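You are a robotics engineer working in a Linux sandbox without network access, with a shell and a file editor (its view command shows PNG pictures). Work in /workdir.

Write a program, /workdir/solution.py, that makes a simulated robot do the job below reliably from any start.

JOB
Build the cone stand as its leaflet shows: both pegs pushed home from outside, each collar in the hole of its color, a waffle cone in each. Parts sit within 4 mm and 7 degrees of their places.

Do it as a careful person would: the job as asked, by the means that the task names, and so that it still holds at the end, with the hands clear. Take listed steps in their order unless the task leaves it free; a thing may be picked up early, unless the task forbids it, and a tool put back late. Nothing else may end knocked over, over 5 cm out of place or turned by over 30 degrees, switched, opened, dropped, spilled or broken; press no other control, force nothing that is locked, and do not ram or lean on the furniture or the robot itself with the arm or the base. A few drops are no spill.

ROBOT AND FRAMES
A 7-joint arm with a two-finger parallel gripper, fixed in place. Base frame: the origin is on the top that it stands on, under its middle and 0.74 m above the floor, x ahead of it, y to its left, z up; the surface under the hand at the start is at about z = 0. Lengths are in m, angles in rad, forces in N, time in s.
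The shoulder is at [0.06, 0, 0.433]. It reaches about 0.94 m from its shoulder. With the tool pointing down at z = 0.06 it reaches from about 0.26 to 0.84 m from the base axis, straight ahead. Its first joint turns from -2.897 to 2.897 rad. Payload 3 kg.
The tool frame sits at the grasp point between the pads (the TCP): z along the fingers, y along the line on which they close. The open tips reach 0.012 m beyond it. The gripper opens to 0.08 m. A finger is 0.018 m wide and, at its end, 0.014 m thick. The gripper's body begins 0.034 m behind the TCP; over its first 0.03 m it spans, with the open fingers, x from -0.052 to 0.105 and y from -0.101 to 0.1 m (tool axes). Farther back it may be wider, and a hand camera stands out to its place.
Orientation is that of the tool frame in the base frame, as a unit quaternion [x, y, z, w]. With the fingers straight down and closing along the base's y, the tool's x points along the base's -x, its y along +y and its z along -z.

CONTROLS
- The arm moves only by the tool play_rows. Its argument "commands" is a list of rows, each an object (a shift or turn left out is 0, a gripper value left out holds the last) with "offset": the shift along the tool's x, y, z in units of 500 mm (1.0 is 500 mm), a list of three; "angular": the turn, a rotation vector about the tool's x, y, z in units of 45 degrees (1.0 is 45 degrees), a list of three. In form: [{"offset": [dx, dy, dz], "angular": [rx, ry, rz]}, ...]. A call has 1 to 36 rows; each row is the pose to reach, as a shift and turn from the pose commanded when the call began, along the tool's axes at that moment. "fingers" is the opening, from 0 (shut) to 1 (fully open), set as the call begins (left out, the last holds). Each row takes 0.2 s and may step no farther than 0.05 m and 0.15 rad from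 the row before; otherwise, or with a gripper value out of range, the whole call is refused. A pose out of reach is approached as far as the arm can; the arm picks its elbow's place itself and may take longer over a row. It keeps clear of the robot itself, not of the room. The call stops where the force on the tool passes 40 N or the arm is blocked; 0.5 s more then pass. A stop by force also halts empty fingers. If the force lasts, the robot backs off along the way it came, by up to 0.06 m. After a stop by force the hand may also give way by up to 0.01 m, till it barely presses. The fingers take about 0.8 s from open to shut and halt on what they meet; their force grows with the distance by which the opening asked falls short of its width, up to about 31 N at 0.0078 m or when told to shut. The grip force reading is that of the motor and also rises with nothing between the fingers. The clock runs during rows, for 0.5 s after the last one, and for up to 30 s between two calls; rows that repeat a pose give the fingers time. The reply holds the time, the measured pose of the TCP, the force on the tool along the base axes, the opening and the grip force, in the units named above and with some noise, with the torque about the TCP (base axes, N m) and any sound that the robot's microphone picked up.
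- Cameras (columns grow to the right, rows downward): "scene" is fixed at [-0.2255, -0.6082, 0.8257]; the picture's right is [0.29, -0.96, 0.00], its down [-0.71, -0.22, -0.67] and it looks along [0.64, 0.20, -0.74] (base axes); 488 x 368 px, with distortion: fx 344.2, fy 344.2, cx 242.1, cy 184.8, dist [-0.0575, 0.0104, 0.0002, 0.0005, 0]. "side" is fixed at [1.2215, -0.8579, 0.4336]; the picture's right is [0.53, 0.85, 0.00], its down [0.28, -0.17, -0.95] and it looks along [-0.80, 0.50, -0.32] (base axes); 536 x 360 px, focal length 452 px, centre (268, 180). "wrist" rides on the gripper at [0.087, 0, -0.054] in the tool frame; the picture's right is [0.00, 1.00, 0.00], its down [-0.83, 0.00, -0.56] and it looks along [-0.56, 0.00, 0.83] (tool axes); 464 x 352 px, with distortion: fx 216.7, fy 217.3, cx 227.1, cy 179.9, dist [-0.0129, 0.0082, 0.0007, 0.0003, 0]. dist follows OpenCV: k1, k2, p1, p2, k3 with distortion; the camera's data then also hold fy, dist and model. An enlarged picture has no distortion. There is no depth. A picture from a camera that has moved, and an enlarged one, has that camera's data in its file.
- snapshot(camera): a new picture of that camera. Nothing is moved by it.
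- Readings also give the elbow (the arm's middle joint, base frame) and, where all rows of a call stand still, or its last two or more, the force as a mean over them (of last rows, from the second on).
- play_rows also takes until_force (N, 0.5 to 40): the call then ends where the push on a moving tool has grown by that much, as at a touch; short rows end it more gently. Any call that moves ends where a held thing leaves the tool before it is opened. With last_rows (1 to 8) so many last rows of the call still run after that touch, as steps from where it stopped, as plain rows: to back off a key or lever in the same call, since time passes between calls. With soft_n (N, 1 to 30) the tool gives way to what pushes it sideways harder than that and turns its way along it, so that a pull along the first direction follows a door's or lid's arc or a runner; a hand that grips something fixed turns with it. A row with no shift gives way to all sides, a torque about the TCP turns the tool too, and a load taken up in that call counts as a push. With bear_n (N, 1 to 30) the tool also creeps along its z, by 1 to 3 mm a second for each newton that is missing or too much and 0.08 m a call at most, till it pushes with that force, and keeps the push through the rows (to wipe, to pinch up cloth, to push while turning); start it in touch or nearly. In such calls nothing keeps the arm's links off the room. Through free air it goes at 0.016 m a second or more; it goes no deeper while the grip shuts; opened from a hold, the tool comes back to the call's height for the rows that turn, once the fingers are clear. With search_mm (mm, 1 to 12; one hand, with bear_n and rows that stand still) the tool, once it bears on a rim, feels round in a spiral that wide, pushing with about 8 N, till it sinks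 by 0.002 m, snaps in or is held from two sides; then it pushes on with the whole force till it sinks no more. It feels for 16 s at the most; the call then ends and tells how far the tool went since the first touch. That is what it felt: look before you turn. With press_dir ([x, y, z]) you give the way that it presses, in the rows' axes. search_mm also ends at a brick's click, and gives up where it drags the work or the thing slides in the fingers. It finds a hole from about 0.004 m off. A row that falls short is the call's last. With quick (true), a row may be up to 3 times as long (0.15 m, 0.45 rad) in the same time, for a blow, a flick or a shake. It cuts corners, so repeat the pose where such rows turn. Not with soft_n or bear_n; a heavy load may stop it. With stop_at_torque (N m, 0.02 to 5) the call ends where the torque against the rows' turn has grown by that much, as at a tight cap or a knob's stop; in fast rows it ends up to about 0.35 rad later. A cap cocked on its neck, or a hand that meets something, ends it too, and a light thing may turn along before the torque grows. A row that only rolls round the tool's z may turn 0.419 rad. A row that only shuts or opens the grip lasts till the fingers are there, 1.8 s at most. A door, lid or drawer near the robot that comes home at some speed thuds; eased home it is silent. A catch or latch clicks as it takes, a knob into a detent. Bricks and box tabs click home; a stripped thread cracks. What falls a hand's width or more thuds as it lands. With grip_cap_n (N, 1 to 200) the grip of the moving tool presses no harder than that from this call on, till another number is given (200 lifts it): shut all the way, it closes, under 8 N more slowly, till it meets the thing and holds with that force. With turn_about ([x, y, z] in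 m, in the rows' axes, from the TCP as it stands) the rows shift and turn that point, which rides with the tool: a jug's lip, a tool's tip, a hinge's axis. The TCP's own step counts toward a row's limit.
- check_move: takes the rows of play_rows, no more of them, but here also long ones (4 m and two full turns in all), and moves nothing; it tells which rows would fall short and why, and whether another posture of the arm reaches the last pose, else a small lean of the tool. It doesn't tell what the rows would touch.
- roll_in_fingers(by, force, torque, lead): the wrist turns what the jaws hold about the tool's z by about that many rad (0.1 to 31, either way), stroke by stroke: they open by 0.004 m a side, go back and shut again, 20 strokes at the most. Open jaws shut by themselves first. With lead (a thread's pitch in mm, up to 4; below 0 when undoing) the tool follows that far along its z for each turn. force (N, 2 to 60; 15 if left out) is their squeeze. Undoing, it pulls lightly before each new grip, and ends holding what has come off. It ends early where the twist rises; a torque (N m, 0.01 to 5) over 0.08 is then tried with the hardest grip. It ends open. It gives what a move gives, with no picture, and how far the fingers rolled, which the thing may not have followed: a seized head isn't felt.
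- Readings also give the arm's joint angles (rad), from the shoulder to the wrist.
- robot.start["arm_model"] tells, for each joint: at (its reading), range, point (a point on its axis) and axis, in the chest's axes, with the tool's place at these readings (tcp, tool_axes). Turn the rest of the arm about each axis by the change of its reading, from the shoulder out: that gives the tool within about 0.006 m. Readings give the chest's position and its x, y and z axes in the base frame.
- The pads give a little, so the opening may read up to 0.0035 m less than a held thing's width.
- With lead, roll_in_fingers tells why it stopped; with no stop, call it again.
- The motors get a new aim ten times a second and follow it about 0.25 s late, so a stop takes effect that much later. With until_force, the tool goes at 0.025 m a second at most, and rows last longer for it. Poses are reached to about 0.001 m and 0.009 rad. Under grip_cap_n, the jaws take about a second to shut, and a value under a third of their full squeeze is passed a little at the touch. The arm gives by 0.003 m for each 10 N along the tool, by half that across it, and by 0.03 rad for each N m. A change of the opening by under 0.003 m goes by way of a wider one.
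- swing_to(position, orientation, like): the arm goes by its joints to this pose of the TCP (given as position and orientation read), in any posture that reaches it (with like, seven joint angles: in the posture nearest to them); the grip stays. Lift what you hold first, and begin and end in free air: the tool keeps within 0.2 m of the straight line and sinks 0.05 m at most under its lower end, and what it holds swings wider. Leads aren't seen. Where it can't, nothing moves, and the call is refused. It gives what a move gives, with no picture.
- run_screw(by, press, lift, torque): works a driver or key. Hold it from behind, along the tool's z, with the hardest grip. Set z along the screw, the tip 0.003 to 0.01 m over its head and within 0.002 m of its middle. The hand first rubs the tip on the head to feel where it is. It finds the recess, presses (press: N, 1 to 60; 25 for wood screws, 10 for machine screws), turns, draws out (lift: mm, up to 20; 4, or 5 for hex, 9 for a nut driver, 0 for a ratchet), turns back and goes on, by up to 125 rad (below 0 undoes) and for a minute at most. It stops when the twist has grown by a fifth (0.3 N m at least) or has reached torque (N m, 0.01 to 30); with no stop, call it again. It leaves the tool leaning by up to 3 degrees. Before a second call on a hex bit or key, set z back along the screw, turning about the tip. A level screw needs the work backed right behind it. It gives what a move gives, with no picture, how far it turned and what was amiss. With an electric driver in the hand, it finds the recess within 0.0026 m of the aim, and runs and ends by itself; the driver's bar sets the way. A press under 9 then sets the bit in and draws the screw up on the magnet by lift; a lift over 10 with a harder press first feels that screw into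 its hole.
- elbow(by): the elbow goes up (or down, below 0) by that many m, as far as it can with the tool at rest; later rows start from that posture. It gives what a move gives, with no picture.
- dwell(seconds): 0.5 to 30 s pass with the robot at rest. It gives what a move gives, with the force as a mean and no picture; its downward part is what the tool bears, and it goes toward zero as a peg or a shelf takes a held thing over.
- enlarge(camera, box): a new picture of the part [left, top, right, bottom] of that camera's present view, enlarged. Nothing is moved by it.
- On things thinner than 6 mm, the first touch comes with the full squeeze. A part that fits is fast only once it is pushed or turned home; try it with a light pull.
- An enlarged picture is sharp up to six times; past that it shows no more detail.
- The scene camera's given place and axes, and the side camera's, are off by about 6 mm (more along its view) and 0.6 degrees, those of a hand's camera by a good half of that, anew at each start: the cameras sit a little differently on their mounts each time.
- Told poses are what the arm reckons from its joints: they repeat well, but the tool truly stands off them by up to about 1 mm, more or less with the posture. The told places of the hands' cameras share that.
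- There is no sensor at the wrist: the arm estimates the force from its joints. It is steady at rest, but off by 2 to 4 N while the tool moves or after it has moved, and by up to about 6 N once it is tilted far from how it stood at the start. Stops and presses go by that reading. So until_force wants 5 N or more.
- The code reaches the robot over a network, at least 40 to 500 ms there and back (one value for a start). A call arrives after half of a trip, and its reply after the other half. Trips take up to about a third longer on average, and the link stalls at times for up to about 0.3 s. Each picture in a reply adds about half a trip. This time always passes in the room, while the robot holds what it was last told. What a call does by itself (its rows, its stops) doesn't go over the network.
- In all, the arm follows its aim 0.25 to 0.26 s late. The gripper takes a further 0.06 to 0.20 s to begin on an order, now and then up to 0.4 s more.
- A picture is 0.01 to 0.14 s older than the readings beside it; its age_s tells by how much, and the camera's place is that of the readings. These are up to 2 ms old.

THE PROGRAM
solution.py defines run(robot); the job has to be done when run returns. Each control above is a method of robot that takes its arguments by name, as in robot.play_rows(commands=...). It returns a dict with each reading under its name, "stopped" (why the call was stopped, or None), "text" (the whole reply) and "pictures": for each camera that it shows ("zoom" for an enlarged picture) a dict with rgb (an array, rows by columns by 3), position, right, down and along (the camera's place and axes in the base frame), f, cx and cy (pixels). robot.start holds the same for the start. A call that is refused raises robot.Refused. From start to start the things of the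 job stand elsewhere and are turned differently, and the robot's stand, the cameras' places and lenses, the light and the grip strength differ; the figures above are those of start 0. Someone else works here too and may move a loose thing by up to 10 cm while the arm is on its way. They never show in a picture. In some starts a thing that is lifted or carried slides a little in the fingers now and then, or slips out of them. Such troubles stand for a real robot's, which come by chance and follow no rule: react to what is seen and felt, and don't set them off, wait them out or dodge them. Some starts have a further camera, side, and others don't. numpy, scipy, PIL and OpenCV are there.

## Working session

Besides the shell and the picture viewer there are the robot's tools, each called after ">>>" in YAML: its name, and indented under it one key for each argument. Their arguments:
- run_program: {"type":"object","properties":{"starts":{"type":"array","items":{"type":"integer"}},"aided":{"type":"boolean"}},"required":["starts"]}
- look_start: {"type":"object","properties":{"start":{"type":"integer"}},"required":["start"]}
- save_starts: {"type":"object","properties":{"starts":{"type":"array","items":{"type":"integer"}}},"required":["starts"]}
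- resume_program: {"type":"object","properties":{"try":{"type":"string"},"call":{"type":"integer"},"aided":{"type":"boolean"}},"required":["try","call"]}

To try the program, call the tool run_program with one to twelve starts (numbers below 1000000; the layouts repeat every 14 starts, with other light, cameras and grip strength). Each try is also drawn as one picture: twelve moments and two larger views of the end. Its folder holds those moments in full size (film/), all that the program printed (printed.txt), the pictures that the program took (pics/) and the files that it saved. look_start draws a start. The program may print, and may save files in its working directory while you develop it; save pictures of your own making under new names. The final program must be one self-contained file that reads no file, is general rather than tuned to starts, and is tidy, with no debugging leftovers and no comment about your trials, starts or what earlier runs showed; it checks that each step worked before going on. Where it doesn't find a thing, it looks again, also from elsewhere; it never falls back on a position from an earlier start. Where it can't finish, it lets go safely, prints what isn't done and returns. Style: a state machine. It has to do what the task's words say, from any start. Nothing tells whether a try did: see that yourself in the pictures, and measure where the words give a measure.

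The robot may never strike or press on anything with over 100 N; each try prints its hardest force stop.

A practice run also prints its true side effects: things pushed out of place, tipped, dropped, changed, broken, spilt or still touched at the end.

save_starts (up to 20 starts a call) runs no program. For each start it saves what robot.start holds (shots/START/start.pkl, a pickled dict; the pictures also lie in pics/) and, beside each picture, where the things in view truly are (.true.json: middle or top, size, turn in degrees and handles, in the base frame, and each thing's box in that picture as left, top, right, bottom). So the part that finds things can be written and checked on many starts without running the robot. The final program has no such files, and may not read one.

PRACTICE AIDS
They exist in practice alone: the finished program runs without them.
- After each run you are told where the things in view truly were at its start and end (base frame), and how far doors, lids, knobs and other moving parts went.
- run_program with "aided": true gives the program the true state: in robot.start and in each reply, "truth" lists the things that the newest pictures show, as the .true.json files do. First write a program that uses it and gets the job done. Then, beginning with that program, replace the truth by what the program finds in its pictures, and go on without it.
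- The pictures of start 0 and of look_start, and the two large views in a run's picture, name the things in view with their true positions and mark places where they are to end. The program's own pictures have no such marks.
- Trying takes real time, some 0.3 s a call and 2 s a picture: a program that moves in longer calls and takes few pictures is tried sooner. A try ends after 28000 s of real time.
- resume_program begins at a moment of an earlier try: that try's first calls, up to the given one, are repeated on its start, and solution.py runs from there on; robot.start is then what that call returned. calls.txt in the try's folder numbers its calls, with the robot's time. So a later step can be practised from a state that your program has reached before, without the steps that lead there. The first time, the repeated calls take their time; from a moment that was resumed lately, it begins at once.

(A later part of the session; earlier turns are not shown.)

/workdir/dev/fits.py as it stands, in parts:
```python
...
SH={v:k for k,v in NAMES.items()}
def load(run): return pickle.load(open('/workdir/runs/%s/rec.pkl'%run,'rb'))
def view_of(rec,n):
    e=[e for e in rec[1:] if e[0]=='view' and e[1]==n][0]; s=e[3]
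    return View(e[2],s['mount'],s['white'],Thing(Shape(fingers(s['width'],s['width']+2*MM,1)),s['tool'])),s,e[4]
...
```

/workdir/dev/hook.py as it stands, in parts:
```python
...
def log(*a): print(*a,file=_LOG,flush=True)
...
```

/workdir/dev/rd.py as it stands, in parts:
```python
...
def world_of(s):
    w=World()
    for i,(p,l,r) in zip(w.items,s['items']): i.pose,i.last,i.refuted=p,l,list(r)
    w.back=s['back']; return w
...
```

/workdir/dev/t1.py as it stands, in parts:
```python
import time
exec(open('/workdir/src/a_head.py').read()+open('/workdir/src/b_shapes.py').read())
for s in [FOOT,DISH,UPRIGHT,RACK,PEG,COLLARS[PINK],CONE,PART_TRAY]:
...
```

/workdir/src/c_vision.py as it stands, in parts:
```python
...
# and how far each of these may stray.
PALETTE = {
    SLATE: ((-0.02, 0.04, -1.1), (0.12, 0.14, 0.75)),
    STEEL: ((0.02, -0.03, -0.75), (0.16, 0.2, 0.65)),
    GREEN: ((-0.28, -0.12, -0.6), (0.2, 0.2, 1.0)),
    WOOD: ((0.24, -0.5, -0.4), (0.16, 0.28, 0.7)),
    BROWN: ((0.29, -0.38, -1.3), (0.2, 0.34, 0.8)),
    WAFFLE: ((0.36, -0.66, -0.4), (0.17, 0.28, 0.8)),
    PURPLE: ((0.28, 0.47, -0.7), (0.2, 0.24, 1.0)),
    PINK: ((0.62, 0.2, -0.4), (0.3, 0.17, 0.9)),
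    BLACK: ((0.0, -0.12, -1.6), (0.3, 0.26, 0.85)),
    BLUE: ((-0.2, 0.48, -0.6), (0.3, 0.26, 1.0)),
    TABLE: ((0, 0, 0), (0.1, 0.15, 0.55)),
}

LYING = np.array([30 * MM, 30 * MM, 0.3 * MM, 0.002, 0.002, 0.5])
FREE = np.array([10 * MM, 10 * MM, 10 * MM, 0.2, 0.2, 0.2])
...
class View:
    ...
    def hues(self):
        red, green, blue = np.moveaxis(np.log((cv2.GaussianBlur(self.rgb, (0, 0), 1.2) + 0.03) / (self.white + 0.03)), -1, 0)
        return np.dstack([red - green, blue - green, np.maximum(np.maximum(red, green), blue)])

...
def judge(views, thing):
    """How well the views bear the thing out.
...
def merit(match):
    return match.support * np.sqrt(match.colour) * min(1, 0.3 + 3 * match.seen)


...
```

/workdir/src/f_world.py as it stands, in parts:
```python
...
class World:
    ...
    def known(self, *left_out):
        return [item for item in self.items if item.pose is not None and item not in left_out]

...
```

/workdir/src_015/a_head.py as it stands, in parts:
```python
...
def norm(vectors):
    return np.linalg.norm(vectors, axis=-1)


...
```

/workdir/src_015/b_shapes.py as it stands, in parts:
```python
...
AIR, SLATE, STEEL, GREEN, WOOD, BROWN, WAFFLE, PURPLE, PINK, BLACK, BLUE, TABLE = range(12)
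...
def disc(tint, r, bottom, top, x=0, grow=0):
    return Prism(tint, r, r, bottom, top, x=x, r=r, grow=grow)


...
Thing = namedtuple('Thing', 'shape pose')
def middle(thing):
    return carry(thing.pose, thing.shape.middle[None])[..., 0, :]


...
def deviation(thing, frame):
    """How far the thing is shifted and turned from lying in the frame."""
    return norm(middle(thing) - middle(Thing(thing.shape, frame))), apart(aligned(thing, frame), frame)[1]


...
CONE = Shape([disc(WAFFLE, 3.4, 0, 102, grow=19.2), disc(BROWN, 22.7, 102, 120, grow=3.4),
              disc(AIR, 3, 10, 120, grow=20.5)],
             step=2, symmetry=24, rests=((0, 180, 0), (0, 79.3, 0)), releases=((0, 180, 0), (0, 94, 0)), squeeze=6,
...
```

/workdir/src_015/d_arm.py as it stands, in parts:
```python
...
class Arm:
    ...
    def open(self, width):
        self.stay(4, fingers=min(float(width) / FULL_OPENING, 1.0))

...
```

```bash
cd /workdir; cat src/g_builder.py; cat dev/hook.py dev/rd.py dev/seq.sh dev/k3.py
```

```text
# ---------------------------------------------------------------- the state machine

HOVER = 60 * MM
FIRM = np.array([0.4 * MM, 0.4 * MM, 0.3 * MM, 0.007, 0.005, 0.007])
SLID = np.array([3 * MM, 0.5 * MM, 3 * MM, 0.02, 0.08, 0.02])
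FOOT_LEEWAY = np.array([30 * MM, 30 * MM, 1 * MM, 0.002, 0.002, 0.5])
TRIES_PER_SLOT, MOST_TROUBLES = 12, 40

# The shut fingers against the head of a peg, in the peg's frame.
PEG_PUSH = pose((-27 * MM, 0, 15 * MM)) @ DOWN


def box_round(point, radius, height):
    return point * (1, 1, 0) + grid((-radius, radius), (-radius, radius), (0, height))


def outline(thing, margin):
    """The corners of a box round the thing."""
    corners = thing.shape.corners
    return carry(thing.pose, corners + margin * np.sign(corners - thing.shape.middle))


class Builder:
    """Each state is a method that does one step and returns the next state.

    search and calibrate find everything.  Then, slot by slot: choose, plan, inspect, pick, carry, align,
    insert, release, (for a peg) push_home, check.  A part that has to be turned over goes through these
    twice, and is set down on the table in between.  review looks at the whole stand, and any Trouble
    leads to recover.
    """

    def __init__(self, robot):
        self.arm, self.world = Arm(robot), World()
        self.mount, self.white, self.calibrations = np.eye(4), None, 0
        self.slot = self.part = self.move = None
        self.holding = self.interim = False
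        self.visited, self.tries = set(), Counter()

    def build(self):
        state = self.search
        while state:
            try:
                state = state()
            except (Trouble, self.arm.robot.Refused) as trouble:
                print(f'{state.__name__}: {trouble}')
                state = None if state == self.finish else self.recover
        undone = [slot.name for slot in SLOTS if self.world.back is None or not self.world.filled(slot)]
        print('Not done: ' + ', '.join(undone) if undone else 'The cone stand is built.')

    def exhausted(self, what, limit):
        self.tries[what] += 1
        return self.tries[what] > limit

    # ---- moving and looking

    def planner(self, *left_out):
        world, load = self.world, None
        if self.holding:
            left_out, load = (self.part,), Thing(self.part.shape, inverse(self.move.grasp))
        ceiling = 0 if self.holding and not world.missing() else LOOSE_TALLEST
        return Planner(self.arm.chain, Relief(world.known(*left_out), world.back), load, ceiling)

    def travel(self, tool, opening=None):
        """Goes up, across, and as far down toward a pose as is safe all round."""
        arm = self.arm
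        posture = arm.chain.solve(tool[None])[0][0]
        across, clear = self.planner().route(arm.tool, arm.joints, tool, posture)
        options = {} if opening is None else {'fingers': min(float(opening) / FULL_OPENING, 1.0)}
        if not arm.sweep([(arm.tool, across[0]), across, (across[-1], clear)], **options):
            height = TALLEST + (0.15 if self.holding else 0.06)
            arm.rise_to(height)
            arm.swing(raised(tool, max(height - tool[2, 3], 0)), posture)
            arm.glide(clear)

    def approach(self, tool):
        """Lines up over a pose and goes down to it, ready to stop at a touch."""
        arm = self.arm
        distance, angle = apart(arm.tool, tool)
        aside, height = norm((tool - arm.tool)[:2, 3]), arm.tool[2, 3] - tool[2, 3]
        if distance < 0.4 * MM and angle < 0.4 * DEG:
            return
        if aside > 8 * MM or angle > 6 * DEG:
            self.travel(tool)
        elif aside > 2 * MM and height > 10 * MM:
            arm.glide(raised(tool, height))
        if arm.feel(tool, 7 if self.holding else 10) > 4 * MM:
            raise Trouble(f'the way is not free ({arm.stopped})')

    def look(self, points):
        arm = self.arm
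        picture = arm.photograph(points)
        if self.holding:
            self.part.pose = arm.tool @ inverse(self.move.grasp)
        view = View(picture, self.mount, self.white, Thing(Shape(fingers(arm.width, arm.width + 2 * MM, 1)), arm.tool))
        self.white = view.white
        return view

    def look_from(self, point, radius, distance, yaw, slant):
        """Looks at a patch of the table; yaw is the way to face, from the line behind the trays if that is known."""
        yaw += 0 if self.world.back is None else heading(self.world.back)
        tool = self.planner().outlook(point, distance, self.arm.seat, self.arm.joints, yaw, slant)
        self.travel(tool, None if self.holding else FULL_OPENING)
        return self.look(box_round(point, radius, 0.12))

    def look_round(self):
        """Fits the part and the loose things round it anew, and takes those that are gone for lost.

        True if all is as it was.
        """
        world, part, point, same = self.world, self.part, middle(self.part), True
        view = self.look(box_round(point, 0.13, 0.1))
        for item in world.known(*world.built_in()):
            before = item.pose
            if norm((middle(item) - point)[:2]) < 0.2:
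                there = world.confirm([view], item, STEADY, 0.28 if item is part else 0.18)
                if there is False or item is part and world.displaced(view, part):
                    self.lose(item)
                same &= item.pose is not None and np.less(deviation(item, before), MOVED).all()
        return same

    def lose(self, item):
        item.lose()
        self.visited.clear()
        return self.search

    def target(self):
        """Where the held part is to go, and the way from there to where it starts to go in."""
        if self.interim:
            return self.move.goal, 20 * MM * UP
        goal = aligned(Thing(self.slot.shape, self.world.goal(self.slot)), self.move.goal)
        return goal, self.world.base()[:3, :3] @ self.slot.entry

    def confirm_supports(self, view):
        """Fits anew what the slot's part is to rest on; if any of that is gone, it is taken for lost."""
        world = self.world
        for item in filter(None, map(world.occupant, self.slot.supports)) if self.slot.supports else [world.foot]:
            if world.confirm([view], item, STEADY if item is world.foot else SEATED) is False:
                self.lose(item)
                return False
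        return True

    # ---- finding everything

    def lookouts(self):
        """Patches of the table (point, radius) and the items to seek in each, the likeliest first."""
        world, missing = self.world, self.world.missing()
        scene = self.arm.robot.start['pictures']['scene']
        centre = np.array(scene['position']) - np.array(scene['along']) * scene['position'][2] / scene['along'][2]
        if world.foot.pose is None and world.back is None:
            ring = carry(spin(2, np.array([1, -1, 2, -2, 3, -3]) * 35 * DEG), centre[None])[:, 0]
            return [(point, 0.4, [world.foot]) for point in (centre, *ring)]
        frame = world.foot.pose if world.back is None else world.back @ pose((0, -0.18, 0))
        sweep = carry(frame, np.outer((-0.31, 0.31, 0), (1, 0, 0)))
        if world.back is None:
            return [(point, 0.24, world.trays) for point in sweep]
        patches = [(middle(Thing(item.shape, item.last)) * (1, 1, 0), 0.1 + item.shape.radius, missing)
                   for item in missing if item.last is not None]
        for tray, shapes in zip(world.trays[::-1], ((CONE, *COLLARS.values()), (DISH, UPRIGHT, RACK, PEG))):
            unseen = [item for item in missing if item.last is None and item.shape in shapes]
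            patches += [(middle(tray), 0.15, unseen)] if unseen and tray.pose is not None else []
        return patches + [(point, 0.24, missing) for point in sweep]

    def search(self):
        """Looks at one more patch, from two sides, for what is missing; from other sides once all have been seen."""
        world = self.world
        if world.back is None and all(tray.pose is not None for tray in world.trays):
            world.chart()
        if world.foot.pose is not None and self.calibrations < (1 if world.back is None else 2):
            return self.calibrate
        if not world.missing():
            return self.carry if self.holding else self.choose
        for attempt, yaws in enumerate(((0, 80), (130, 40), (-70, 170))):
            for point, radius, items in self.lookouts():
                key = (attempt, radius, *np.round(point[:2] / 0.05))
                if key not in self.visited:
                    self.visited.add(key)
                    views = [self.look_from(point, radius, min(0.1 + 1.7 * radius, 0.5), yaw * DEG, 0.3)
                             for yaw in yaws[:1 + bool(self.calibrations)]]
                    for tray in world.trays if world.back is not None else ():
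                        if tray.pose is not None and norm(middle(tray) - point) < 0.2:
                            world.confirm(views, tray, LYING)
                    world.find(views, [item for item in items if item.pose is None], attempt > 0)
                    return self.search
        print('Something cannot be found.')
        return self.give_up

    def calibrate(self):
        """Fits the foot and the camera's seat on the hand to views from all round: from high up, later from closer."""
        foot, distance = self.world.foot, 0.4 if self.world.back is None else 0.27
        views = [self.look_from(middle(foot), 0.14, distance, yaw * DEG, 0.45) for yaw in (140, 50, -40, -130)]
        self.world.single_out(views, foot)
        reaches = (12, 9, 6, 4, 2.5, 1.5, 1, 1) if not self.calibrations else (4, 2.5, 1.5, 1, 1)
        match = fit(views, foot, FOOT_LEEWAY, reaches=reaches, mount=True)
        if min(judge([view], Thing(FOOT, match.pose)).support for view in views) < 0.6:
            return self.give_up if self.exhausted('calibration', 3) else self.lose(foot)
        foot.pose, self.mount = match.pose, inverse(views[0].told) @ views[0].camera
        self.arm.reconcile()
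        self.calibrations += 1
        return self.search

    # ---- one part after the other

    def choose(self):
        world = self.world
        self.slot = next((slot for slot in SLOTS if not world.filled(slot) and not world.built_on(slot)), None)
        return self.plan if self.slot else self.review

    def plan(self):
        """Picks a part for the slot, with a grasp that takes it there, or else to where it can be gripped anew."""
        world, slot = self.world, self.slot
        if self.exhausted(slot, TRIES_PER_SLOT):
            return self.give_up
        self.part, self.interim = world.occupant(slot), False
        if self.part and slot.shape is PEG:
            return self.push_home
        goal, built_in = world.goal(slot), world.built_in()
        spare = [part for part in world.parts if part.shape is slot.shape and part not in built_in]
        spare = [self.part] if self.part else sorted(spare, key=lambda part: deviation(part, goal))
        for self.interim in (False, True):
            for self.part in spare:
                planner = self.planner(self.part)
                if self.interim:
                    spots = planner.spots(slot.shape, world.places(), (middle(self.part) + goal[:3, 3]) / 2)
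                    self.move = planner.detour(self.part, goal, *spots)
                else:
                    self.move = planner.direct(self.part, goal)
                if self.move:
                    return self.inspect
        print(f'There is no way to grip the {slot.name}.')
        return self.give_up

    def inspect(self):
        """From above the part, makes sure that it and the things round it still are where they were."""
        self.travel(raised(self.part.pose @ self.move.grasp, HOVER), self.move.width + SPARE)
        return self.pick if self.look_round() else self.search

    def pick(self):
        arm, world, part, move = self.arm, self.world, self.part, self.move
        before, in_slot = part.pose, part is world.occupant(self.slot)
        self.approach(raised(before @ move.grasp, HOVER))
        if not self.look_round():
            return self.search
        if not world.confirm([self.look(outline(part, 10 * MM))], part, SEATED if in_slot else LYING):
            return self.lose(part)
        if np.greater(deviation(part, before), MOVED).any() or world.filled(self.slot):
            return self.choose
        grasp = aligned(part, before) @ move.grasp
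        self.approach(grasp)
        arm.stay(6, fingers=0.0, grip_cap_n=part.shape.squeeze)
        if not max(move.width - 7 * MM, 0.4 * move.width) < arm.width < move.width + 5 * MM:
            raise Trouble(f'the fingers did not close on the part for the {self.slot.name}')
        off = inverse(grasp) @ arm.tool  # the pads centre and square the part, the rest of this stays
        self.move = move._replace(grasp=move.grasp @ pose(off[:3, 3] * (1, 0, 1), rotvec(off) * (0, 1, 0)))
        self.holding, self.tries['mishaps'] = True, 0
        if not in_slot:
            arm.glide(raised(arm.tool, 22 * MM), 8 * MM)
        elif arm.feel(pose(world.base()[:3, :3] @ self.slot.entry) @ arm.tool, 10) > 4 * MM:
            raise Trouble(f'the {self.slot.name} does not come out')
        return self.carry

    def carry(self):
        goal, entry = self.target()
        self.travel(pose(entry) @ goal @ self.move.grasp)
        return self.align

    def find_in_hand(self, view):
        """Measures how the part lies in the fingers; True if it was seen.  A slide has to show clearly."""
        tool, part = self.arm.tool, self.part
        self.world.single_out([view], part)
        match = fit([view], part, FIRM, tool)
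        for reach, turn in ((3 * MM, 0.06), (9 * MM, 0.2), (24 * MM, 0.7)):
            if match.support < 0.85 - 10 * reach:
                slid = fit([view], narrow_down(view, part, (reach, 0, reach, 0, turn, 0), tool), SLID, tool)
                match = slid if outdoes(part.shape, slid, match, 0.07 + 3 * reach) else match
        if match.support < 0.35:
            return False
        part.pose, self.move = match.pose, self.move._replace(grasp=inverse(match.pose) @ tool)
        return True

    def align(self):
        """Looks at the part in the hand and at its place, and brings it to where it starts to go in."""
        arm, part = self.arm, self.part
        for _ in range(5):
            frames = (self.target()[0], arm.tool @ inverse(self.move.grasp))
            view = self.look(np.vstack([outline(Thing(part.shape, frame), 25 * MM) for frame in frames]))
            if arm.width < 0.4 * self.move.width or not self.find_in_hand(view):
                raise Trouble('the part is not in the hand as it should be')
            if not self.interim and not self.confirm_supports(view):
                return self.search
            goal, entry = self.target()
            if self.planner().put(self.move, goal[None], goal[None]) is None:
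                return self.redirect
            start = pose(entry) @ goal @ self.move.grasp
            near = np.less(apart(arm.tool, start), (3 * MM, 2.5 * DEG)).all()
            self.approach(start)
            if near:
                break
        return self.insert

    def redirect(self):
        """The part cannot go in as it is now held: turns it about, or else sets it down."""
        if self.exhausted((self.slot, 'redirect'), 6):
            return self.finish
        goals = self.world.goal(self.slot) @ self.part.shape.twins
        move = None if self.interim else self.planner().put(self.move, goals, goals)
        if move is None:
            return self.set_aside
        self.move = move
        return self.carry

    def set_aside(self):
        """Chooses a free place on the table for the held part."""
        planner = self.planner()
        move = planner.put(self.move, *planner.spots(self.part.shape, self.world.places(), self.arm.tool[:3, 3]))
        if move is None:
            return self.finish
        self.move, self.interim = move, True
        return self.carry

    def insert(self):
        arm, slot = self.arm, self.slot
        goal, entry = self.target()
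        seat, way = goal @ self.move.grasp, unit(entry)
        if self.interim:
            arm.feel(seat, 6)
            return self.release

        def short():
            return (arm.tool - seat)[:3, 3] @ way

        arm.feel(pose(-slot.press * way) @ seat, 8 if slot.press > 0 else 6)
        if short() > slot.short and slot.press > 0 and arm.width > 0.4 * self.move.width:
            arm.stay(2, bear_n=10, search_mm=4, press_dir=(-way @ arm.tool[:3, :3]).tolist())
        if short() <= slot.short:
            return self.release
        arm.feel(pose((norm(entry) + 15 * MM - short()) * way) @ arm.tool, 15)
        raise Trouble(f'the {slot.name} did not go in')

    def release(self):
        self.part.pose = self.move.rest if self.interim else self.target()[0]
        self.arm.open(self.move.width + SPARE)
        self.holding = False
        self.arm.glide(raised(self.arm.tool, HOVER), 15 * MM)
        return self.push_home if self.part.shape is PEG and not self.interim else self.check

    def push_home(self):
        """Pushes the peg with the shut fingers.  Unheld, it does not bind in its hole; the frame gives a little."""
        arm, goal = self.arm, self.world.goal(self.slot)
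        tools = goal @ PEG_PUSH @ spin(2, np.array([0, np.pi]))
        touch = tools[apart(arm.tool, tools)[1].argmin()]
        start, end = (pose(goal[:3, 0] * way * MM) @ touch for way in (-20, 3.5))
        self.travel(start, 0.0)
        self.approach(start)
        arm.feel(end, 7)
        arm.sweep([(arm.tool, start), (start, raised(start, HOVER))], 15 * MM)
        arm.open(0.04)
        return self.check

    def check(self):
        """Sees where the part has come to lie."""
        view = self.look(outline(self.part, 25 * MM))
        if not self.world.confirm([view], self.part, LYING if self.interim else SEATED):
            return self.lose(self.part)
        return self.choose if self.interim or self.confirm_supports(view) else self.search

    # ---- the end, and troubles

    def review(self):
        """Measures every part of the stand from two sides."""
        world = self.world
        if self.exhausted('review', 3):
            return self.finish
        centre = raised(world.base(), 0.08)[:3, 3]
        views = [self.look_from(centre, 0.14, 0.33, yaw * DEG, 0.75) for yaw in (115, 65)]
        for item in [world.foot] + world.built_in():
            if world.confirm(views, item, STEADY if item is world.foot else SEATED) is False:
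                return self.lose(item)
        return self.finish if all(world.filled(slot) or world.built_on(slot) for slot in SLOTS) else self.choose

    def recover(self):
        """Gets clear, and finds out afresh where the part and the things round it are."""
        arm, world, part = self.arm, self.world, self.part
        if self.exhausted('troubles', MOST_TROUBLES):
            return self.finish
        arm.stay(4)
        if self.holding and arm.width > 0.4 * self.move.width:
            return self.set_aside if self.exhausted('mishaps', 2) else self.carry
        if self.holding:
            part.pose, self.holding = arm.tool @ inverse(self.move.grasp), False
            self.lose(part)
        elif self.move and 1 * MM < arm.width < self.move.width + 6 * MM:
            arm.open(self.move.width + SPARE)
        arm.rise_to(0.22)
        if part and part.pose is not None and part not in world.built_in():
            self.lose(part)
        return self.search

    def give_up(self):
        self.tries['troubles'] = MOST_TROUBLES
        return self.set_aside if self.holding else self.finish

    def finish(self):
        """Sets down anything still held, and takes the hand clear."""
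        arm = self.arm
        if self.holding:
            arm.feel(raised(arm.tool, -arm.tool[2, 3]), 6)
            arm.open(arm.width + SPARE)
            self.holding, self.part.pose = False, None
        arm.rise_to(TALLEST + 0.05)


def run(robot):
    Builder(robot).build()


# ======== development hook
import pickle, time, os, traceback
_LOG=open('dev.txt','w'); _REC=[]; _T0=time.process_time()
np.set_printoptions(suppress=True,linewidth=200,precision=1)
NAMES={FOOT:'foot',DISH:'dish',UPRIGHT:'upright',PEG:'peg',RACK:'rack',CONE:'cone',PART_TRAY:'ptray',CONE_TRAY:'ctray',**{COLLARS[t]:COLOUR_NAMES[t] for t in RINGS}}
SHAPES={v:k for k,v in NAMES.items()}
TNAMES={'slate foot':'foot','drip dish':'dish','upright':'upright','locking peg':'peg','cone rack':'rack','waffle cone':'cone','cone collar':'collar'}
def log(*a): print(*a,file=_LOG,flush=True)
class Spy:
    def __init__(s,robot): s.r=robot; s.n=0; s.start=robot.start; s.Refused=robot.Refused; s.truth=None; s.pics=0; s.old={}
    def __getattr__(s,name):
        def call(**kw):
            r=getattr(s.r,name)(**kw); s.n+=1
            if name=='enlarge':
                s.truth=r.get('truth'); s.pics+=1; s.pic=r['pictures']['zoom']
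                for t in s.truth or ():
                    old=s.old.setdefault(t['name'],[]); c=np.array(t['centre'])
                    if s.pics>1 and not any(norm(c-o)<0.0035 for o in old): log('     TRUTH',t['name'],c*1e3,'yaw',t['yaw'],'tilt',t['tilt'])
                    if not any(norm(c-o)<0.0035 for o in old): old.append(c)
            else:
                extra=[l for l in r['text'].split('\n') if l.split(':')[0] not in ('clock','position','orientation','contact_force','moment','gripper_width','finger_force','joint angles','elbow','chest position','chest axes',"joints allow a turn about the tool's z of") and not l.startswith('mean force')]
                o=' '.join('%s=%s'%(k[:5],'%.2f'%v if isinstance(v,float) else v) for k,v in kw.items() if k not in('commands','press_dir','like','orientation','position'))
                log('   #%d t%.0f'%(s.n,r['clock']),name if name!='play_rows' else len(kw['commands']),o or '',np.array(r['position'])*1e3,'F',np.array(r['contact_force']),'w%.1f'%(r['gripper_width']*1e3),'q357 %.1f %.1f %.1f %.1f'%tuple(np.array(r['joint angles'])[[2,4,5,6]]),('STOP '+str(r['stopped'])[:150]) if r['stopped'] else '',' | '.join(x[:170] for x in extra))
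            return r
        return call
def _truth(B,thing):
    T=B.arm.robot.truth
    if not T or thing.pose is None: return ''
    n=NAMES[thing.shape]; n='collar' if thing.shape in COLLARS.values() else n
    C=[t for t in T if TNAMES.get(t['name'])==n]
    if not C: return ''
    m=middle(thing)-B.arm.drift; t=min(C,key=lambda t:norm(m-t['centre']))
    yaw=np.degrees(np.arctan2(thing.pose[1,0],thing.pose[0,0]))
    return 'ERR %s yaw %.1f tilt %.1f/%s'%((m-t['centre'])*1e3,(yaw-t['yaw']+90)%180-90,np.degrees(np.arccos(np.clip(thing.pose[2,2],-1,1))),t['tilt'])
_last={}
_judge=judge
def judge(views,thing):
    m=_judge(views,thing); _last[thing.pose.tobytes()]=m; return m
def _m(item):
    m=_last.get(item.pose.tobytes()) if item.pose is not None else None
    return 'sup %.2f col %.2f seen %.2f'%m[1:4] if m else ''
def _state(B):
    w=B.world
    return dict(items=[(i.pose,i.last,i.refuted) for i in w.items],back=w.back,mount=B.mount,white=B.white,cal=B.calibrations,seat=B.arm.seat,drift=B.arm.drift,
        slot=SLOTS.index(B.slot) if B.slot else None,part=w.items.index(B.part) if B.part else None,move=tuple(B.move) if B.move else None,holding=B.holding,interim=B.interim,tool=B.arm.tool,width=B.arm.width,joints=B.arm.joints)
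def _restore(B,s):
    w=B.world
    for i,(p,l,r) in zip(w.items,s['items']): i.pose,i.last,i.refuted=p,l,list(r)
    w.back,B.mount,B.white,B.calibrations,B.arm.seat,B.arm.drift=s['back'],s['mount'],s['white'],s['cal'],s['seat'],s['drift']
    B.slot=None if s['slot'] is None else SLOTS[s['slot']]; B.part=None if s['part'] is None else w.items[s['part']]
    B.move=s['move'] and Move(*s['move']); B.holding,B.interim=s['holding'],s['interim']; B.arm.tool,B.arm.width,B.arm.joints=s['tool'],s['width'],s['joints']
def _wrap(B):
    R=B.arm.robot
    def state(name):
        f=getattr(B,name)
        def g():
            _REC.append(('state',name,R.n,_state(B)))
            log('== %s #%d cpu%.0f %s%s'%(name,R.n,time.process_time()-_T0,B.slot.name if B.slot else '',' (interim)' if B.interim else ''))
            try: nxt=f()
            except Trouble as e: log('!! TROUBLE',e); raise
            if name=='plan' and B.move and nxt==B.inspect:
                a,b=B.part.pose@B.move.grasp,B.move.goal@B.move.grasp
                log('   plan',NAMES[B.part.shape],'interim' if B.interim else '','w%.0f'%(B.move.width*1e3),*['%s tilt %.0f cam %.0f'%(t[:3,3]*1e3,np.degrees(np.arccos(-t[2,2]*0.999999))*np.sign(t[2,0]),np.degrees(np.arctan2(t[1,0],t[0,0]))) for t in (a,b)])
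            if name=='calibrate': log('   mount',B.mount[:3,3]*1e3,rotvec(B.mount)*1e3,'drift',B.arm.drift*1e3,'seat',B.arm.seat[:3,3]*1e3,_m(B.world.foot),_truth(B,B.world.foot))
            return nxt
        g.__name__=name; setattr(B,name,g)
    for n in 'search calibrate choose plan inspect pick carry align redirect set_aside insert release push_home check review recover give_up finish'.split(): state(n)
    look=B.look
    def look2(points):
        v=look(points); v.n=R.pics; _REC.append(('view',R.pics,dict(R.pic),_state(B),R.truth)); log('   pic %d #%d f%.0f'%(R.pics,R.n,v.f)); return v
    B.look=look2
    confirm=B.world.confirm
    def confirm2(views,item,*a):
        before=item.pose; r=confirm(views,item,*a); _REC.append(('fit',views[-1].n,NAMES[item.shape],before,item.pose,r))
        log('     %s %s %s d %s %.1f %s'%(NAMES[item.shape],r,_m(item),(middle(item)-middle(Thing(item.shape,before)))*1e3,deviation(item,before)[1]/DEG,_truth(B,item))); return r
    B.world.confirm=confirm2
    find=B.world.find
    def find2(views,items,*a):
        find(views,items,*a); view=views[-1]
        for i in items:
            if i.pose is not None: _REC.append(('fit',view.n,NAMES[i.shape],i.pose,i.pose,True)); log('     found',NAMES[i.shape],middle(i)*1e3,_m(i),_truth(B,i))
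        log('     missing',[NAMES[i.shape] for i in items if i.pose is None])
    B.world.find=find2
    disp=B.world.displaced
    def disp2(*a):
        r=disp(*a)
        if r: log('     DISPLACED')
        return r
    B.world.displaced=disp2
    fih=B.find_in_hand
    def fih2(view):
        before,g=B.part.pose,B.move.grasp; r=fih(view); d=inverse(B.move.grasp)@g; _REC.append(('fit',view.n,NAMES[B.part.shape],before,B.part.pose,r))
        log('     in hand %s %s d %s %s %s'%(r,_m(B.part),d[:3,3]*1e3,rotvec(d)/DEG,_truth(B,B.part))); return r
    B.find_in_hand=fih2
def run(robot):
    R=Spy(robot); resumed=None
    if 'arm_model' not in robot.start:
        rec=pickle.load(open('/workdir/runs/%s/rec.pkl'%RESUME[0],'rb')); R.start=rec[0]; R.n=RESUME[1]
        resumed=[e for e in rec[1:] if e[0]=='state' and e[2]==RESUME[1] and (len(RESUME)<3 or e[1]==RESUME[2])][0]
    _REC.append({k:v for k,v in R.start.items()})
    B=Builder(R); _wrap(B)
    if resumed:
        _restore(B,resumed[3]); B.arm.reading=pose(-B.arm.drift)@B.arm.tool; first=[getattr(B,resumed[1])]; search=B.search
        def search2(): return (first.pop() if first else search)()
        search2.__name__='search'; B.search=search2
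    try: B.build()
    except Exception: log(traceback.format_exc()); raise
    finally:
        pickle.dump(_REC,open('rec.pkl','wb'))
        if B.world.back is not None:
            for s in SLOTS:
                p=B.world.occupant(s)
                if p: d=deviation(p,B.world.base()@s.place); log('END',s.name,'%.1f mm %.1f deg'%(d[0]*1e3,d[1]/DEG))
        print('cpu %.0f calls %d pics %d'%(time.process_time()-_T0,R.n,R.pics))
import sys; _a=sys.argv; sys.argv=['x']; __name__='x'
exec(open('/workdir/dev/fits.py').read()); sys.argv=_a
def world_of(s):
    w=World()
    for i,(p,l,r) in zip(w.items,s['items']): i.pose,i.last,i.refuted=p,l,list(r)
    w.back=s['back']; return w
def state_of(rec,name,n=None): return [e for e in rec[1:] if e[0]=='state' and e[1]==name and (n is None or e[2]==n)][-1][3]
#!/bin/bash
# state sequence, compact
grep "^==\|^!!\|DISPL" /workdir/runs/$1/dev.txt | awk '/^==/{s=$0; sub(/^== [a-z_]* #[0-9]* cpu[0-9]* /,"",s); if(s!=last){printf "\n[%s %s] ", s,$3; last=s}; printf "%s ", substr($2,1,4); next} {printf "<%s> ", substr($0,1,60)}'; echo
exec(open('/workdir/dev/lib.py').read())
D=pickle.load(open('/workdir/tmp/k2.pkl','rb'))
def sim(d,W,gain=0,home=None):
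    ch=Chain.__new__(Chain); ch.__dict__.update(d[0]); q=d[1].copy(); fix=d[2][:3,3]-ch.frames(q[None])[7,0,:3,3]
    for T in d[3]:
        for it in range(3):
            F=ch.frames(q[None])[:,0]; err=np.r_[T[:3,3]-fix-F[7,:3,3],rotvec(T@inverse(F[7]))]
            ax=F[:7,:3,2]; J=np.c_[np.cross(ax,F[7,:3,3]-F[:7,:3,3]),ax].T*W
            Jp=J.T@np.linalg.inv(J@J.T+1e-5*np.eye(6)); dq=Jp@err
            if gain: dq+=(np.eye(7)-Jp@J)@((home-q)/W)*gain
            q+=dq*W
    return q
if __name__=='__main__':
    for d in D[:19]: print(d[5],d[1],'->',d[4],'err',sim(d,np.ones(7))-d[4])
    for g in (0,0.003,0.01,0.03,0.1):
        for name,h in (('mid',np.array([0,0,0,1.57,0,1.27,-0.785])),('start',None)):
            print(g,name,np.sqrt(np.mean([(sim(d,np.ones(7),g,d[1] if h is None else h)-d[4])**2 for d in D],0)))
```

```bash
cd /workdir; cat dev/b2.py dev/c1.py dev/p1.py dev/p2.py dev/fits.py; cat dev/lib.py | head -60; ls runs
```

```text
# confirm() from true and stale poses
exec(open('/workdir/dev/rd.py').read())
TN={'slate foot':FOOT,'drip dish':DISH,'upright':UPRIGHT,'locking peg':PEG,'cone rack':RACK,'waffle cone':CONE}
rng=np.random.default_rng(0); C=Counter()
for run in sys.argv[1:]:
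    rec=load(run); state=None; fits={}
    for e in rec[1:]:
        if e[0]=='fit': fits.setdefault(e[1],[]).append(e)
    for e in rec[1:]:
        if e[0]=='state': state=e[1]
        if e[0]!='view' or state not in('inspect',) or not e[4] or e[1] not in fits: continue
        v,s,T=view_of(rec,e[1])
        for f in fits[e[1]]:
            sh=SH[f[2]]; w=world_of(s)
            if f[4] is None or 'tray' in f[2]: continue
            item=min([i for i in w.known() if i.shape is sh],key=lambda i:deviation(i,f[3])[0]); target=item is w.items[s['part']]
            K=[t for t in T if TN.get(t['name'],0) is sh or (t['name']=='cone collar' and sh in COLLARS.values())]
            if not K: continue
            m=middle(item); t=min(K,key=lambda t:norm(m-t['centre']))
            if t['tilt']>1.5 or norm(m-s['drift']-t['centre'])>0.04 or abs(f[4][2,2])<0.9: continue
            P=pose(np.array(t['centre'][:2]+[t['foot_top_z'][0]])+s['drift'],[0,0,t['yaw']*DEG])@sh.rests[0]
            for k in range(9 if target else 0):
                a=t['yaw']*DEG+k*np.pi/2+rng.normal()*0.3*(k>2); d=rng.uniform(0.015,0.1)*(k>0)
                item.pose=pose([d*np.cos(a),d*np.sin(a),0])@P
                r=w.confirm([v],item,LYING,0.3 if target else 0.2); r=False if r and target and w.displaced(v,item) else r; err=deviation(item,P)[0]
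                res='none' if r is None else 'lost' if not r else 'ok' if err<0.004 else 'WRONG'
                C[(f[2],state,'target' if target else 'other','stale' if k else 'true',res)]+=1
                if res=='WRONG' or (res=='lost' and not k): print(run,e[1],f[2],state,target,'d%.0f'%(d*1e3),res,'err%.0f'%(err*1e3),'%.2f %.2f %.2f'%judge([v],item)[1:4],flush=True)
for k in sorted(C): print(k,C[k])
exec(open('/workdir/dev/rd.py').read())
out=[]
for run in sys.argv[1:]:
    rec=load(run); F={}
    for e in rec[1:]:
        if e[0]=='fit' and e[5] and e[4] is not None: F.setdefault(e[1],[]).append(e)
    for n,fs in F.items():
        v,s,T=view_of(rec,n); w=world_of(s); lin=cv2.GaussianBlur(v.rgb,(0,0),1.2)/v.white
        for f in fs:
            th=Thing(SH[f[2]],f[4])
            if 'tray' not in f[2] and (not T or min(norm(middle(th)-s['drift']-t['centre']) for t in T)>0.004): continue
            v.blockers=[i for i in w.known() if not(i.shape is th.shape and deviation(i,f[4])[0]<0.02)]
            sk=v.skin(th,40)
            if len(sk)<8: continue
            px=(v.project(carry(th.pose,sk[:,:3]))[0]+0.5).astype(int)
            out+=[(run,f[2],int(k),*c) for k,c in zip(sk[:,3],lin[px[:,1],px[:,0]])]
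pickle.dump(out,open('/workdir/tmp/c1.pkl','wb'))
# plans for all slots on true layouts
exec(open('/workdir/dev/lib.py').read())
class FR:
    Refused=KeyError
for s in eval(sys.argv[1]):
    R=FR(); R.start=pickle.load(open(f'/workdir/shots/{s}/start.pkl','rb')); B=Builder(R); W=B.world; T=truth_things(s)
    for t in T:
        it=next(i for i in W.items if i.shape is t.shape and i.pose is None); it.pose=t.pose
    if len(W.missing())>2: print(s,'incomplete',[NAMES[i.shape] for i in W.missing()]); continue
    rack=[t for t in T if t.shape is RACK][0]; W.trays[0].pose=raised(rack.pose@spin(2,-np.pi/2)@pose((-0.080,0.0055,0)),-0.018)
    C=[t.pose[:3,3] for t in T if t.shape in COLLARS.values()]; K=[t.pose[:3,3] for t in T if t.shape is CONE]
    d=C[-1]-C[0]; W.trays[1].pose=pose(((np.mean(C,0)+np.mean(K,0))/2+(0.001,0.004,0))*(1,1,0),(0,0,np.arctan2(d[1],d[0])-np.pi/2))
    W.chart(); print('--- start',s)
    while B.choose()==B.plan:
        t0=time.time(); r=B.plan()
        if r!=B.inspect: print('FAIL',B.slot.name); break
        a,b=B.part.pose@B.move.grasp,B.move.goal@B.move.grasp; q,c=B.arm.chain.solve(np.array([a,b]))
        print('%-26s w%2.0f'%(B.slot.name,B.move.width*1e3),*['[%4.0f %4.0f %5.1f] tilt %3.0f cam %4.0f c%.1f |'%(*t[:3,3]*1e3,np.degrees(np.arccos(-t[2,2]*0.999999))*np.sign(t[2,0]),np.degrees(np.arctan2(t[1,0],t[0,0])),cc) for t,cc in zip((a,b),c)],'%.1fs'%(time.time()-t0))
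        B.part.pose=B.move.rest
exec(open('/workdir/dev/lib.py').read())
class FR:
    Refused=KeyError
def setup(s):
    R=FR(); R.start=pickle.load(open(f'/workdir/shots/{s}/start.pkl','rb')); B=Builder(R); W=B.world; T=truth_things(s)
    for t in T:
        it=next(i for i in W.items if i.shape is t.shape and i.pose is None); it.pose=t.pose
    rack=[t for t in T if t.shape is RACK][0]; W.trays[0].pose=raised(rack.pose@spin(2,-np.pi/2)@pose((-0.080,0.0055,0)),-0.018)
    C=[t.pose[:3,3] for t in T if t.shape in COLLARS.values()]; K=[t.pose[:3,3] for t in T if t.shape is CONE]
    d=C[-1]-C[0]; W.trays[1].pose=pose(((np.mean(C,0)+np.mean(K,0))/2+(0.001,0.004,0))*(1,1,0),(0,0,np.arctan2(d[1],d[0])-np.pi/2))
    W.chart(); return B,W
if __name__=='__main__':
  for s in eval(sys.argv[1]):
    B,W=setup(s)
    for slot,p in list(zip(SLOTS,W.parts))[:11]: p.pose=W.base()@slot.place
    print('start',s,'foot',W.foot.pose[:2,3]*1e3)
    goal=W.goal(SLOTS[11]); G=grasps_of(CONE)
    for part in W.parts[11:]:
        P=B.planner(part); spots=P.spots(CONE,W.places(),(middle(part)+goal[:3,3])/2)
        src=part.pose@CONE.twins
        h=P.hand_costs(G,src,0); n1=np.isfinite(h).any(1).sum(); h=P.add_postures(h,G,src)
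        tilts=sorted({(int(G.widths[g]*1e3),round(np.degrees(np.arccos(-(part.pose@G.poses[g])[2,2]))*np.sign((part.pose@G.poses[g])[2,0]))) for g in np.nonzero(np.isfinite(h).any(1))[0]})
        frames=(spots[:,None]@CONE.twins).reshape(-1,4,4)
        on=P.transfers(CONE,goal@CONE.twins,frames)[1].reshape(-1,len(spots),24).min((0,2))
        tw,c=P.transfers(CONE,src,raised(frames,3*MM)); c=c.reshape(-1,len(spots),24).min((0,2))
        print(' cone',middle(part)[:2]*1e3,'picks',n1,np.isfinite(h).any(1).sum(),[t for t in tilts if abs(t[1])>40],'spots',len(spots))
    for sp,a,b in zip(spots,c,on):
        if sp[2,2]>-0.5 and (np.isfinite(a) or np.isfinite(b)): print('   ',middle(Thing(CONE,sp))[:2]*1e3,'mouth to %.0f'%np.degrees(np.arctan2(sp[1,2],sp[0,2])),'put %.1f onward %.1f'%(a,b))
# fits.py RUN pic,pic,... [cols scale] : draws the fits of those pictures
import sys; sys.path.insert(0,'/workdir/dev')
exec(open('/workdir/dev/lib.py').read())
SH={v:k for k,v in NAMES.items()}
def load(run): return pickle.load(open('/workdir/runs/%s/rec.pkl'%run,'rb'))
def view_of(rec,n):
    e=[e for e in rec[1:] if e[0]=='view' and e[1]==n][0]; s=e[3]
    return View(e[2],s['mount'],s['white'],Thing(Shape(fingers(s['width'],s['width']+2*MM,1)),s['tool'])),s,e[4]
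if __name__=='__main__':
    rec=load(sys.argv[1]); ims=[]
    for n in map(int,sys.argv[2].split(',')):
        v,s,T=view_of(rec,abs(n))
        th=[Thing(SH[e[2]],e[4]) for e in rec[1:] if e[0]=='fit' and e[1]==n and e[4] is not None]
        ims.append(draw(v,th,float(sys.argv[4]) if len(sys.argv)>4 else 1,n))
    mont(ims,'/workdir/tmp/a.png',int(sys.argv[3]) if len(sys.argv)>3 else 3)
import pickle,glob,time,sys,os,json
sys.path.insert(0,'/workdir/dev')
from mont import mont
for _f in sorted(glob.glob('/workdir/src/*.py')): exec(compile(open(_f).read(),_f,'exec'))
np.set_printoptions(suppress=True,linewidth=200,precision=2)
NAMES={FOOT:'foot',DISH:'dish',UPRIGHT:'upright',PEG:'peg',RACK:'rack',CONE:'cone',PART_TRAY:'ptray',CONE_TRAY:'ctray',**{COLLARS[t]:COLOUR_NAMES[t] for t in RINGS}}
def L8(s): return pickle.load(open(f'/workdir/runs/008_start{s}/log.pkl','rb'))
def truth_things(s):
    T=json.load(open(f'/workdir/shots/{s%14}/pics/000_scene.true.json'))['things']
    for cam in ('side','wrist'):
        f=f'/workdir/shots/{s%14}/pics/000_{cam}.true.json'
        if os.path.exists(f):
            for t in json.load(open(f))['things']:
                if not any(t['centre']==u['centre'] for u in T): T.append(t)
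    out=[]; col=[PINK,BLUE,PURPLE,BLACK]
    for t in sorted(T,key=lambda t:(t['name'],t['centre'][1],t['centre'][0])):
        sh={'slate foot':FOOT,'drip dish':DISH,'upright':UPRIGHT,'locking peg':PEG,'cone rack':RACK,'waffle cone':CONE}.get(t['name'])
        if t['name']=='cone collar': sh=COLLARS[col.pop(0)]
        out.append(Thing(sh,pose(t['centre'][:2]+[t['foot_top_z'][0]],[0,0,t['yaw']*DEG])@sh.rests[0]))
    return out
def draw(view,things,scale=1,label=None,gain=1):
    im=cv2.resize((np.clip(view.rgb[...,::-1]*gain,0,1)*255).astype(np.uint8),None,fx=scale,fy=scale,interpolation=cv2.INTER_CUBIC)
    for th in things:
        tr=view.trace(th,1.0*MM); off,w,_,px=view.misfit(th.pose,tr); ok=tr[3]&(np.abs(off)<np.maximum(0.6*MM,1.2*px))
        for u,o in zip((view.project(w)[0]+0.5)*scale-0.5,ok):
            cv2.circle(im,(int(u[0]*16),int(u[1]*16)),11,(0,255,255) if o else (255,0,255),-1,cv2.LINE_AA,4)
    if label: cv2.putText(im,str(label),(3,14),0,0.5,(0,255,255),1)
    return im
NOMINAL=from_axes([0.087,0,-0.054],[0,1,0],[-0.8265,0,-0.563],[-0.563,0,0.8265])
002_start1
003_start1
004_start0
005_start0
006_start0
007_start0
008_start0
008_start1
008_start10
008_start11
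008_start2
008_start3
008_start4
008_start5
008_start6
008_start7
008_start8
008_start9
009_start0
010_start0
011_start0
012_start0
013_start0
014_start0
015_start0
015_start1
015_start3
015_start7
016_start0
016_start1
016_start3
016_start7
```

```bash
cd /workdir; cp -r src src_016; python3 - <<'E'
import re
p='src/c_vision.py'; s=open(p).read()
a=s.index('PALETTE = {'); b=s.index('LYING =')
s=s[:a]+'''PALETTE = {
    SLATE: ((-0.02, 0.04, -1.1), (0.13, 0.15, 0.8)),
    STEEL: ((0.01, -0.02, -0.75), (0.16, 0.24, 0.7)),
    GREEN: ((-0.29, -0.14, -0.6), (0.21, 0.2, 1.0)),
    WOOD: ((0.23, -0.46, -0.4), (0.16, 0.28, 0.7)),
    BROWN: ((0.28, -0.3, -1.4), (0.22, 0.38, 1.3)),
    WAFFLE: ((0.35, -0.65, -0.4), (0.17, 0.3, 0.9)),
    PURPLE: ((0.33, 0.53, -0.7), (0.25, 0.33, 1.1)),
    PINK: ((0.68, 0.26, -0.4), (0.35, 0.22, 1.0)),
    BLACK: ((0.04, -0.12, -1.7), (0.3, 0.3, 1.0)),
    BLUE: ((-0.16, 0.52, -0.6), (0.3, 0.32, 1.1)),
    TABLE: ((0, 0, 0), (0.1, 0.15, 0.55)),
}

'''+s[b:]
s=s.replace("np.log((cv2.GaussianBlur(self.rgb, (0, 0), 1.2) + 0.03) / (self.white + 0.03))","np.log(cv2.GaussianBlur(self.rgb, (0, 0), 1.2) / self.white + 0.04)")
open(p,'w').write(s)
p='src/b_shapes.py'; s=open(p).read()
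s=s.replace("""              disc(AIR, 3, 10, 120, grow=20.5)],""","""              disc(BROWN, 3.5, 9, 102, grow=16.5), disc(AIR, 3, 10, 120, grow=19)],""")
open(p,'w').write(s)
E
cat > dev/c2.py <<'E'
# re-judge recorded fits: distribution of support/colour by shape and state
exec(open('/workdir/dev/rd.py').read())
R={}
for run in sys.argv[1:]:
    rec=load(run); F={}; st={}; state=None
    for e in rec[1:]:
        if e[0]=='state': state=e[1]
        if e[0]=='view': st[e[1]]=state
        if e[0]=='fit' and e[4] is not None: F.setdefault(e[1],[]).append(e)
    for n,fs in F.items():
        v,s,T=view_of(rec,n); w=world_of(s)
        for f in fs:
            th=Thing(SH[f[2]],f[4])
            if 'tray' not in f[2] and (not T or min(norm(middle(th)-s['drift']-t['centre']) for t in T)>0.004): continue
            v.blockers=[i for i in w.known() if not(i.shape is th.shape and deviation(i,f[4])[0]<0.02)]
            m=judge([v],th)
            if m.seen>0.12: R.setdefault((f[2],'hi' if middle(th)[2]>0.09 else 'lo'),[]).append((m.support,m.colour,merit(m),run,n,st[n]))
for k in sorted(R):
    a=np.array([r[:3] for r in R[k]]); w=sorted(R[k],key=lambda r:r[2])[:2]
    print('%-8s %s'%k,len(a),*['%s'%np.percentile(a[:,j],(0,5,50)) for j in range(3)],[(r[3][2:],r[4],r[5]) for r in w])
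E
time python3 dev/c2.py 016_start0 016_start1 016_start3 016_start7
```

```text
black    hi 15 [0.67 0.69 0.78] [0.52 0.55 0.84] [0.63 0.64 0.7 ] [('6_start3', 125, 'check'), ('6_start7', 75, 'align')]
black    lo 19 [0.66 0.7  0.84] [0.53 0.54 0.62] [0.51 0.52 0.67] [('6_start3', 65, 'pick'), ('6_start7', 74, 'pick')]
blue     hi 14 [0.66 0.71 0.8 ] [0.51 0.57 0.71] [0.53 0.56 0.64] [('6_start3', 86, 'align'), ('6_start3', 139, 'check')]
blue     lo 26 [0.49 0.69 0.86] [0.55 0.59 0.71] [0.38 0.54 0.72] [('6_start7', 72, 'inspect'), ('6_start3', 65, 'pick')]
cone     hi 25 [0.64 0.71 0.9 ] [0.51 0.58 0.76] [0.5  0.54 0.79] [('6_start7', 150, 'search'), ('6_start7', 94, 'check')]
cone     lo 220 [0.09 0.68 0.86] [0.26 0.47 0.73] [0.05 0.43 0.72] [('6_start3', 88, 'inspect'), ('6_start0', 178, 'pick')]
ctray    lo 55 [0.62 0.65 0.81] [0.57 0.6  0.79] [0.39 0.45 0.71] [('6_start3', 116, 'pick'), ('6_start7', 96, 'inspect')]
dish     lo 70 [0.47 0.53 0.73] [0.45 0.46 0.74] [0.37 0.41 0.63] [('6_start1', 19, 'pick'), ('6_start7', 19, 'pick')]
foot     lo 81 [0.53 0.68 0.84] [0.44 0.51 0.86] [0.42 0.48 0.69] [('6_start7', 39, 'align'), ('6_start1', 99, 'inspect')]
peg      hi 83 [0.44 0.5  0.67] [0.2  0.47 0.59] [0.2  0.37 0.49] [('6_start3', 141, 'review'), ('6_start7', 152, 'review')]
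peg      lo 79 [0.43 0.49 0.63] [0.43 0.61 0.8 ] [0.35 0.43 0.56] [('6_start7', 19, 'pick'), ('6_start7', 48, 'inspect')]
pink     hi 15 [0.66 0.66 0.74] [0.58 0.59 0.66] [0.52 0.53 0.61] [('6_start3', 74, 'align'), ('6_start0', 70, 'align')]
pink     lo 18 [0.53 0.71 0.9 ] [0.48 0.52 0.71] [0.39 0.54 0.74] [('6_start0', 61, 'pick'), ('6_start7', 61, 'pick')]
ptray    lo 93 [0.45 0.51 0.66] [0.43 0.45 0.86] [0.31 0.4  0.59] [('6_start3', 17, 'search'), ('6_start3', 7, 'search')]
purple   hi 15 [0.59 0.59 0.81] [0.5  0.53 0.64] [0.46 0.47 0.6 ] [('6_start0', 64, 'align'), ('6_start0', 63, 'align')]
purple   lo 13 [0.65 0.71 0.85] [0.44 0.5  0.68] [0.48 0.52 0.72] [('6_start3', 66, 'pick'), ('6_start0', 62, 'pick')]
rack     hi 45 [0.73 0.76 0.88] [0.48 0.52 0.71] [0.46 0.53 0.67] [('6_start3', 74, 'align'), ('6_start7', 82, 'align')]
rack     lo 50 [0.73 0.74 0.84] [0.49 0.51 0.6 ] [0.46 0.51 0.64] [('6_start1', 25, 'pick'), ('6_start0', 25, 'pick')]
upright  hi 16 [0.75 0.76 0.85] [0.8  0.82 0.89] [0.69 0.7  0.77] [('6_start7', 33, 'align'), ('6_start7', 34, 'align')]
upright  lo 108 [0.46 0.56 0.71] [0.44 0.57 0.87] [0.3  0.47 0.61] [('6_start7', 37, 'pick'), ('6_start7', 30, 'inspect')]
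real	1m15.461s
user	1m15.339s
sys	0m0.640s
```

```bash
cd /workdir; grep -n -B3 -A1 "swing_to" runs/016_start*/dev.txt | cut -c1-230 | head -40; grep -h "^   #" runs/016_start[37]/dev.txt | awk '{for(i=1;i<=NF;i++) if($i=="q357") print $(i+1)}' | sort -n | uniq -c | tr '\n' ';'
```

```text
runs/016_start7/dev.txt-1076-== inspect #441 cpu361 right peg (interim)
runs/016_start7/dev.txt-1077-   #442 t1302 16 finge=0.38 [  65.3 -186.3  185.4] F [ 0.  -0.6 -1.3] w30.9 q357 1.7 1.5 1.8 -1.0  out of reach, approached as far as the arm can: row 8 (row 8: joint 4 at its end (1 is at the shoulder
runs/016_start7/dev.txt-1078-   #443 t1304 10  [  65.6 -186.7  350. ] F [-0.2  0.2 -1.7] w30.9 q357 1.0 0.7 1.8 -0.9  
runs/016_start7/dev.txt:1079:   #444 t1307 swing_to  [  74.  -183.8  369.8] F [-1.4  0.4 -0.9] w30.9 q357 0.8 0.6 1.8 -0.8 STOP the arm was blocked; the commanded pose is now the measured one the forearm leant on something, up to 
runs/016_start7/dev.txt-1080-   #445 t1310 11  [  66.2 -191.   179.9] F [-1.1  1.2 -0.7] w30.9 q357 1.6 1.2 1.3 -0.8  hardest press of base, trunk or arm so far: 63 N | stops so far: 1
--
runs/016_start7/dev.txt-1094-== inspect #449 cpu374 right peg (interim)
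runs/016_start7/dev.txt-1095-   #450 t1330 16 finge=0.38 [  65.3 -191.1  183.9] F [-0.9 -1.1 -0.1] w30.9 q357 1.7 1.4 1.6 -0.9  out of reach, approached as far as the arm can: row 8 (row 8: joint 4 at its end (1 is at the shoulder
runs/016_start7/dev.txt-1096-   #451 t1333 10  [  64.5 -191.   350.7] F [-0.6  1.4 -1.3] w30.9 q357 0.9 0.7 1.7 -0.8  hardest press of base, trunk or arm so far: 63 N | stops so far: 1
runs/016_start7/dev.txt:1097:   #452 t1334 swing_to  [  70.7 -189.1  366.8] F [-0.7 -0.7 -0.7] w30.9 q357 0.8 0.6 1.7 -0.7 STOP the arm was blocked (forearm on something outside); the commanded pose is now the measured one the for
runs/016_start7/dev.txt-1098-   #453 t1338 11  [  64.3 -199.   179.8] F [-1.3  1.1 -1.4] w30.9 q357 1.7 1.3 1.3 -0.8  the forearm leant on something, up to 10 N | hardest press of base, trunk or arm so far: 63 N | stops so far: 2
--
runs/016_start7/dev.txt-1120-== inspect #458 cpu395 right peg (interim)
runs/016_start7/dev.txt-1121-   #459 t1370 15 finge=0.38 [  65.1 -190.4  183.2] F [-0.3  0.6 -3. ] w30.9 q357 1.8 1.5 1.8 -1.0  out of reach, approached as far as the arm can: row 7 (row 7: joint 2, 4 at its end (1 is at the shoul
runs/016_start7/dev.txt-1122-   #460 t1373 10  [  64.3 -189.9  350.9] F [-0.6 -0.3 -2.3] w30.9 q357 1.0 0.7 1.8 -0.9  hardest press of base, trunk or arm so far: 63 N | stops so far: 2
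runs/016_start7/dev.txt:1123:   #461 t1376 swing_to  [  71.3 -187.4  367.4] F [-0.1  0.5 -1.3] w30.9 q357 0.9 0.6 1.8 -0.8 STOP the arm was blocked (forearm on something outside); the commanded pose is now the measured one the for
runs/016_start7/dev.txt-1124-   #462 t1379 11  [  65.  -196.7  179.3] F [-1.5 -0.3 -1.2] w30.9 q357 1.7 1.3 1.5 -0.9  hardest press of base, trunk or arm so far: 68 N | stops so far: 3
      2 -2.6;      2 -2.5;      1 -2.4;      2 -2.3;      1 -2.2;      1 -1.8;      1 -1.5;      1 -1.4;      4 -1.3;     10 -1.1;      7 -1.0;     10 -0.9;     16 -0.8;     38 -0.7;     39 -0.6;     39 -0.5;     53 -0.4;     73 -0.3;     76 -0.2;     50 -0.1;     23 -0.0;     27 0.0;     21 0.1;     26 0.2;      4 0.3;      1 0.4;      5 0.5;      8 0.6;      4 0.7;      2 0.8;      3 0.9;      2 1.0;      1 1.1;      3 1.2;      1 1.5;      1 1.6;      7 1.7;      1 1.8;      4 2.0;
```

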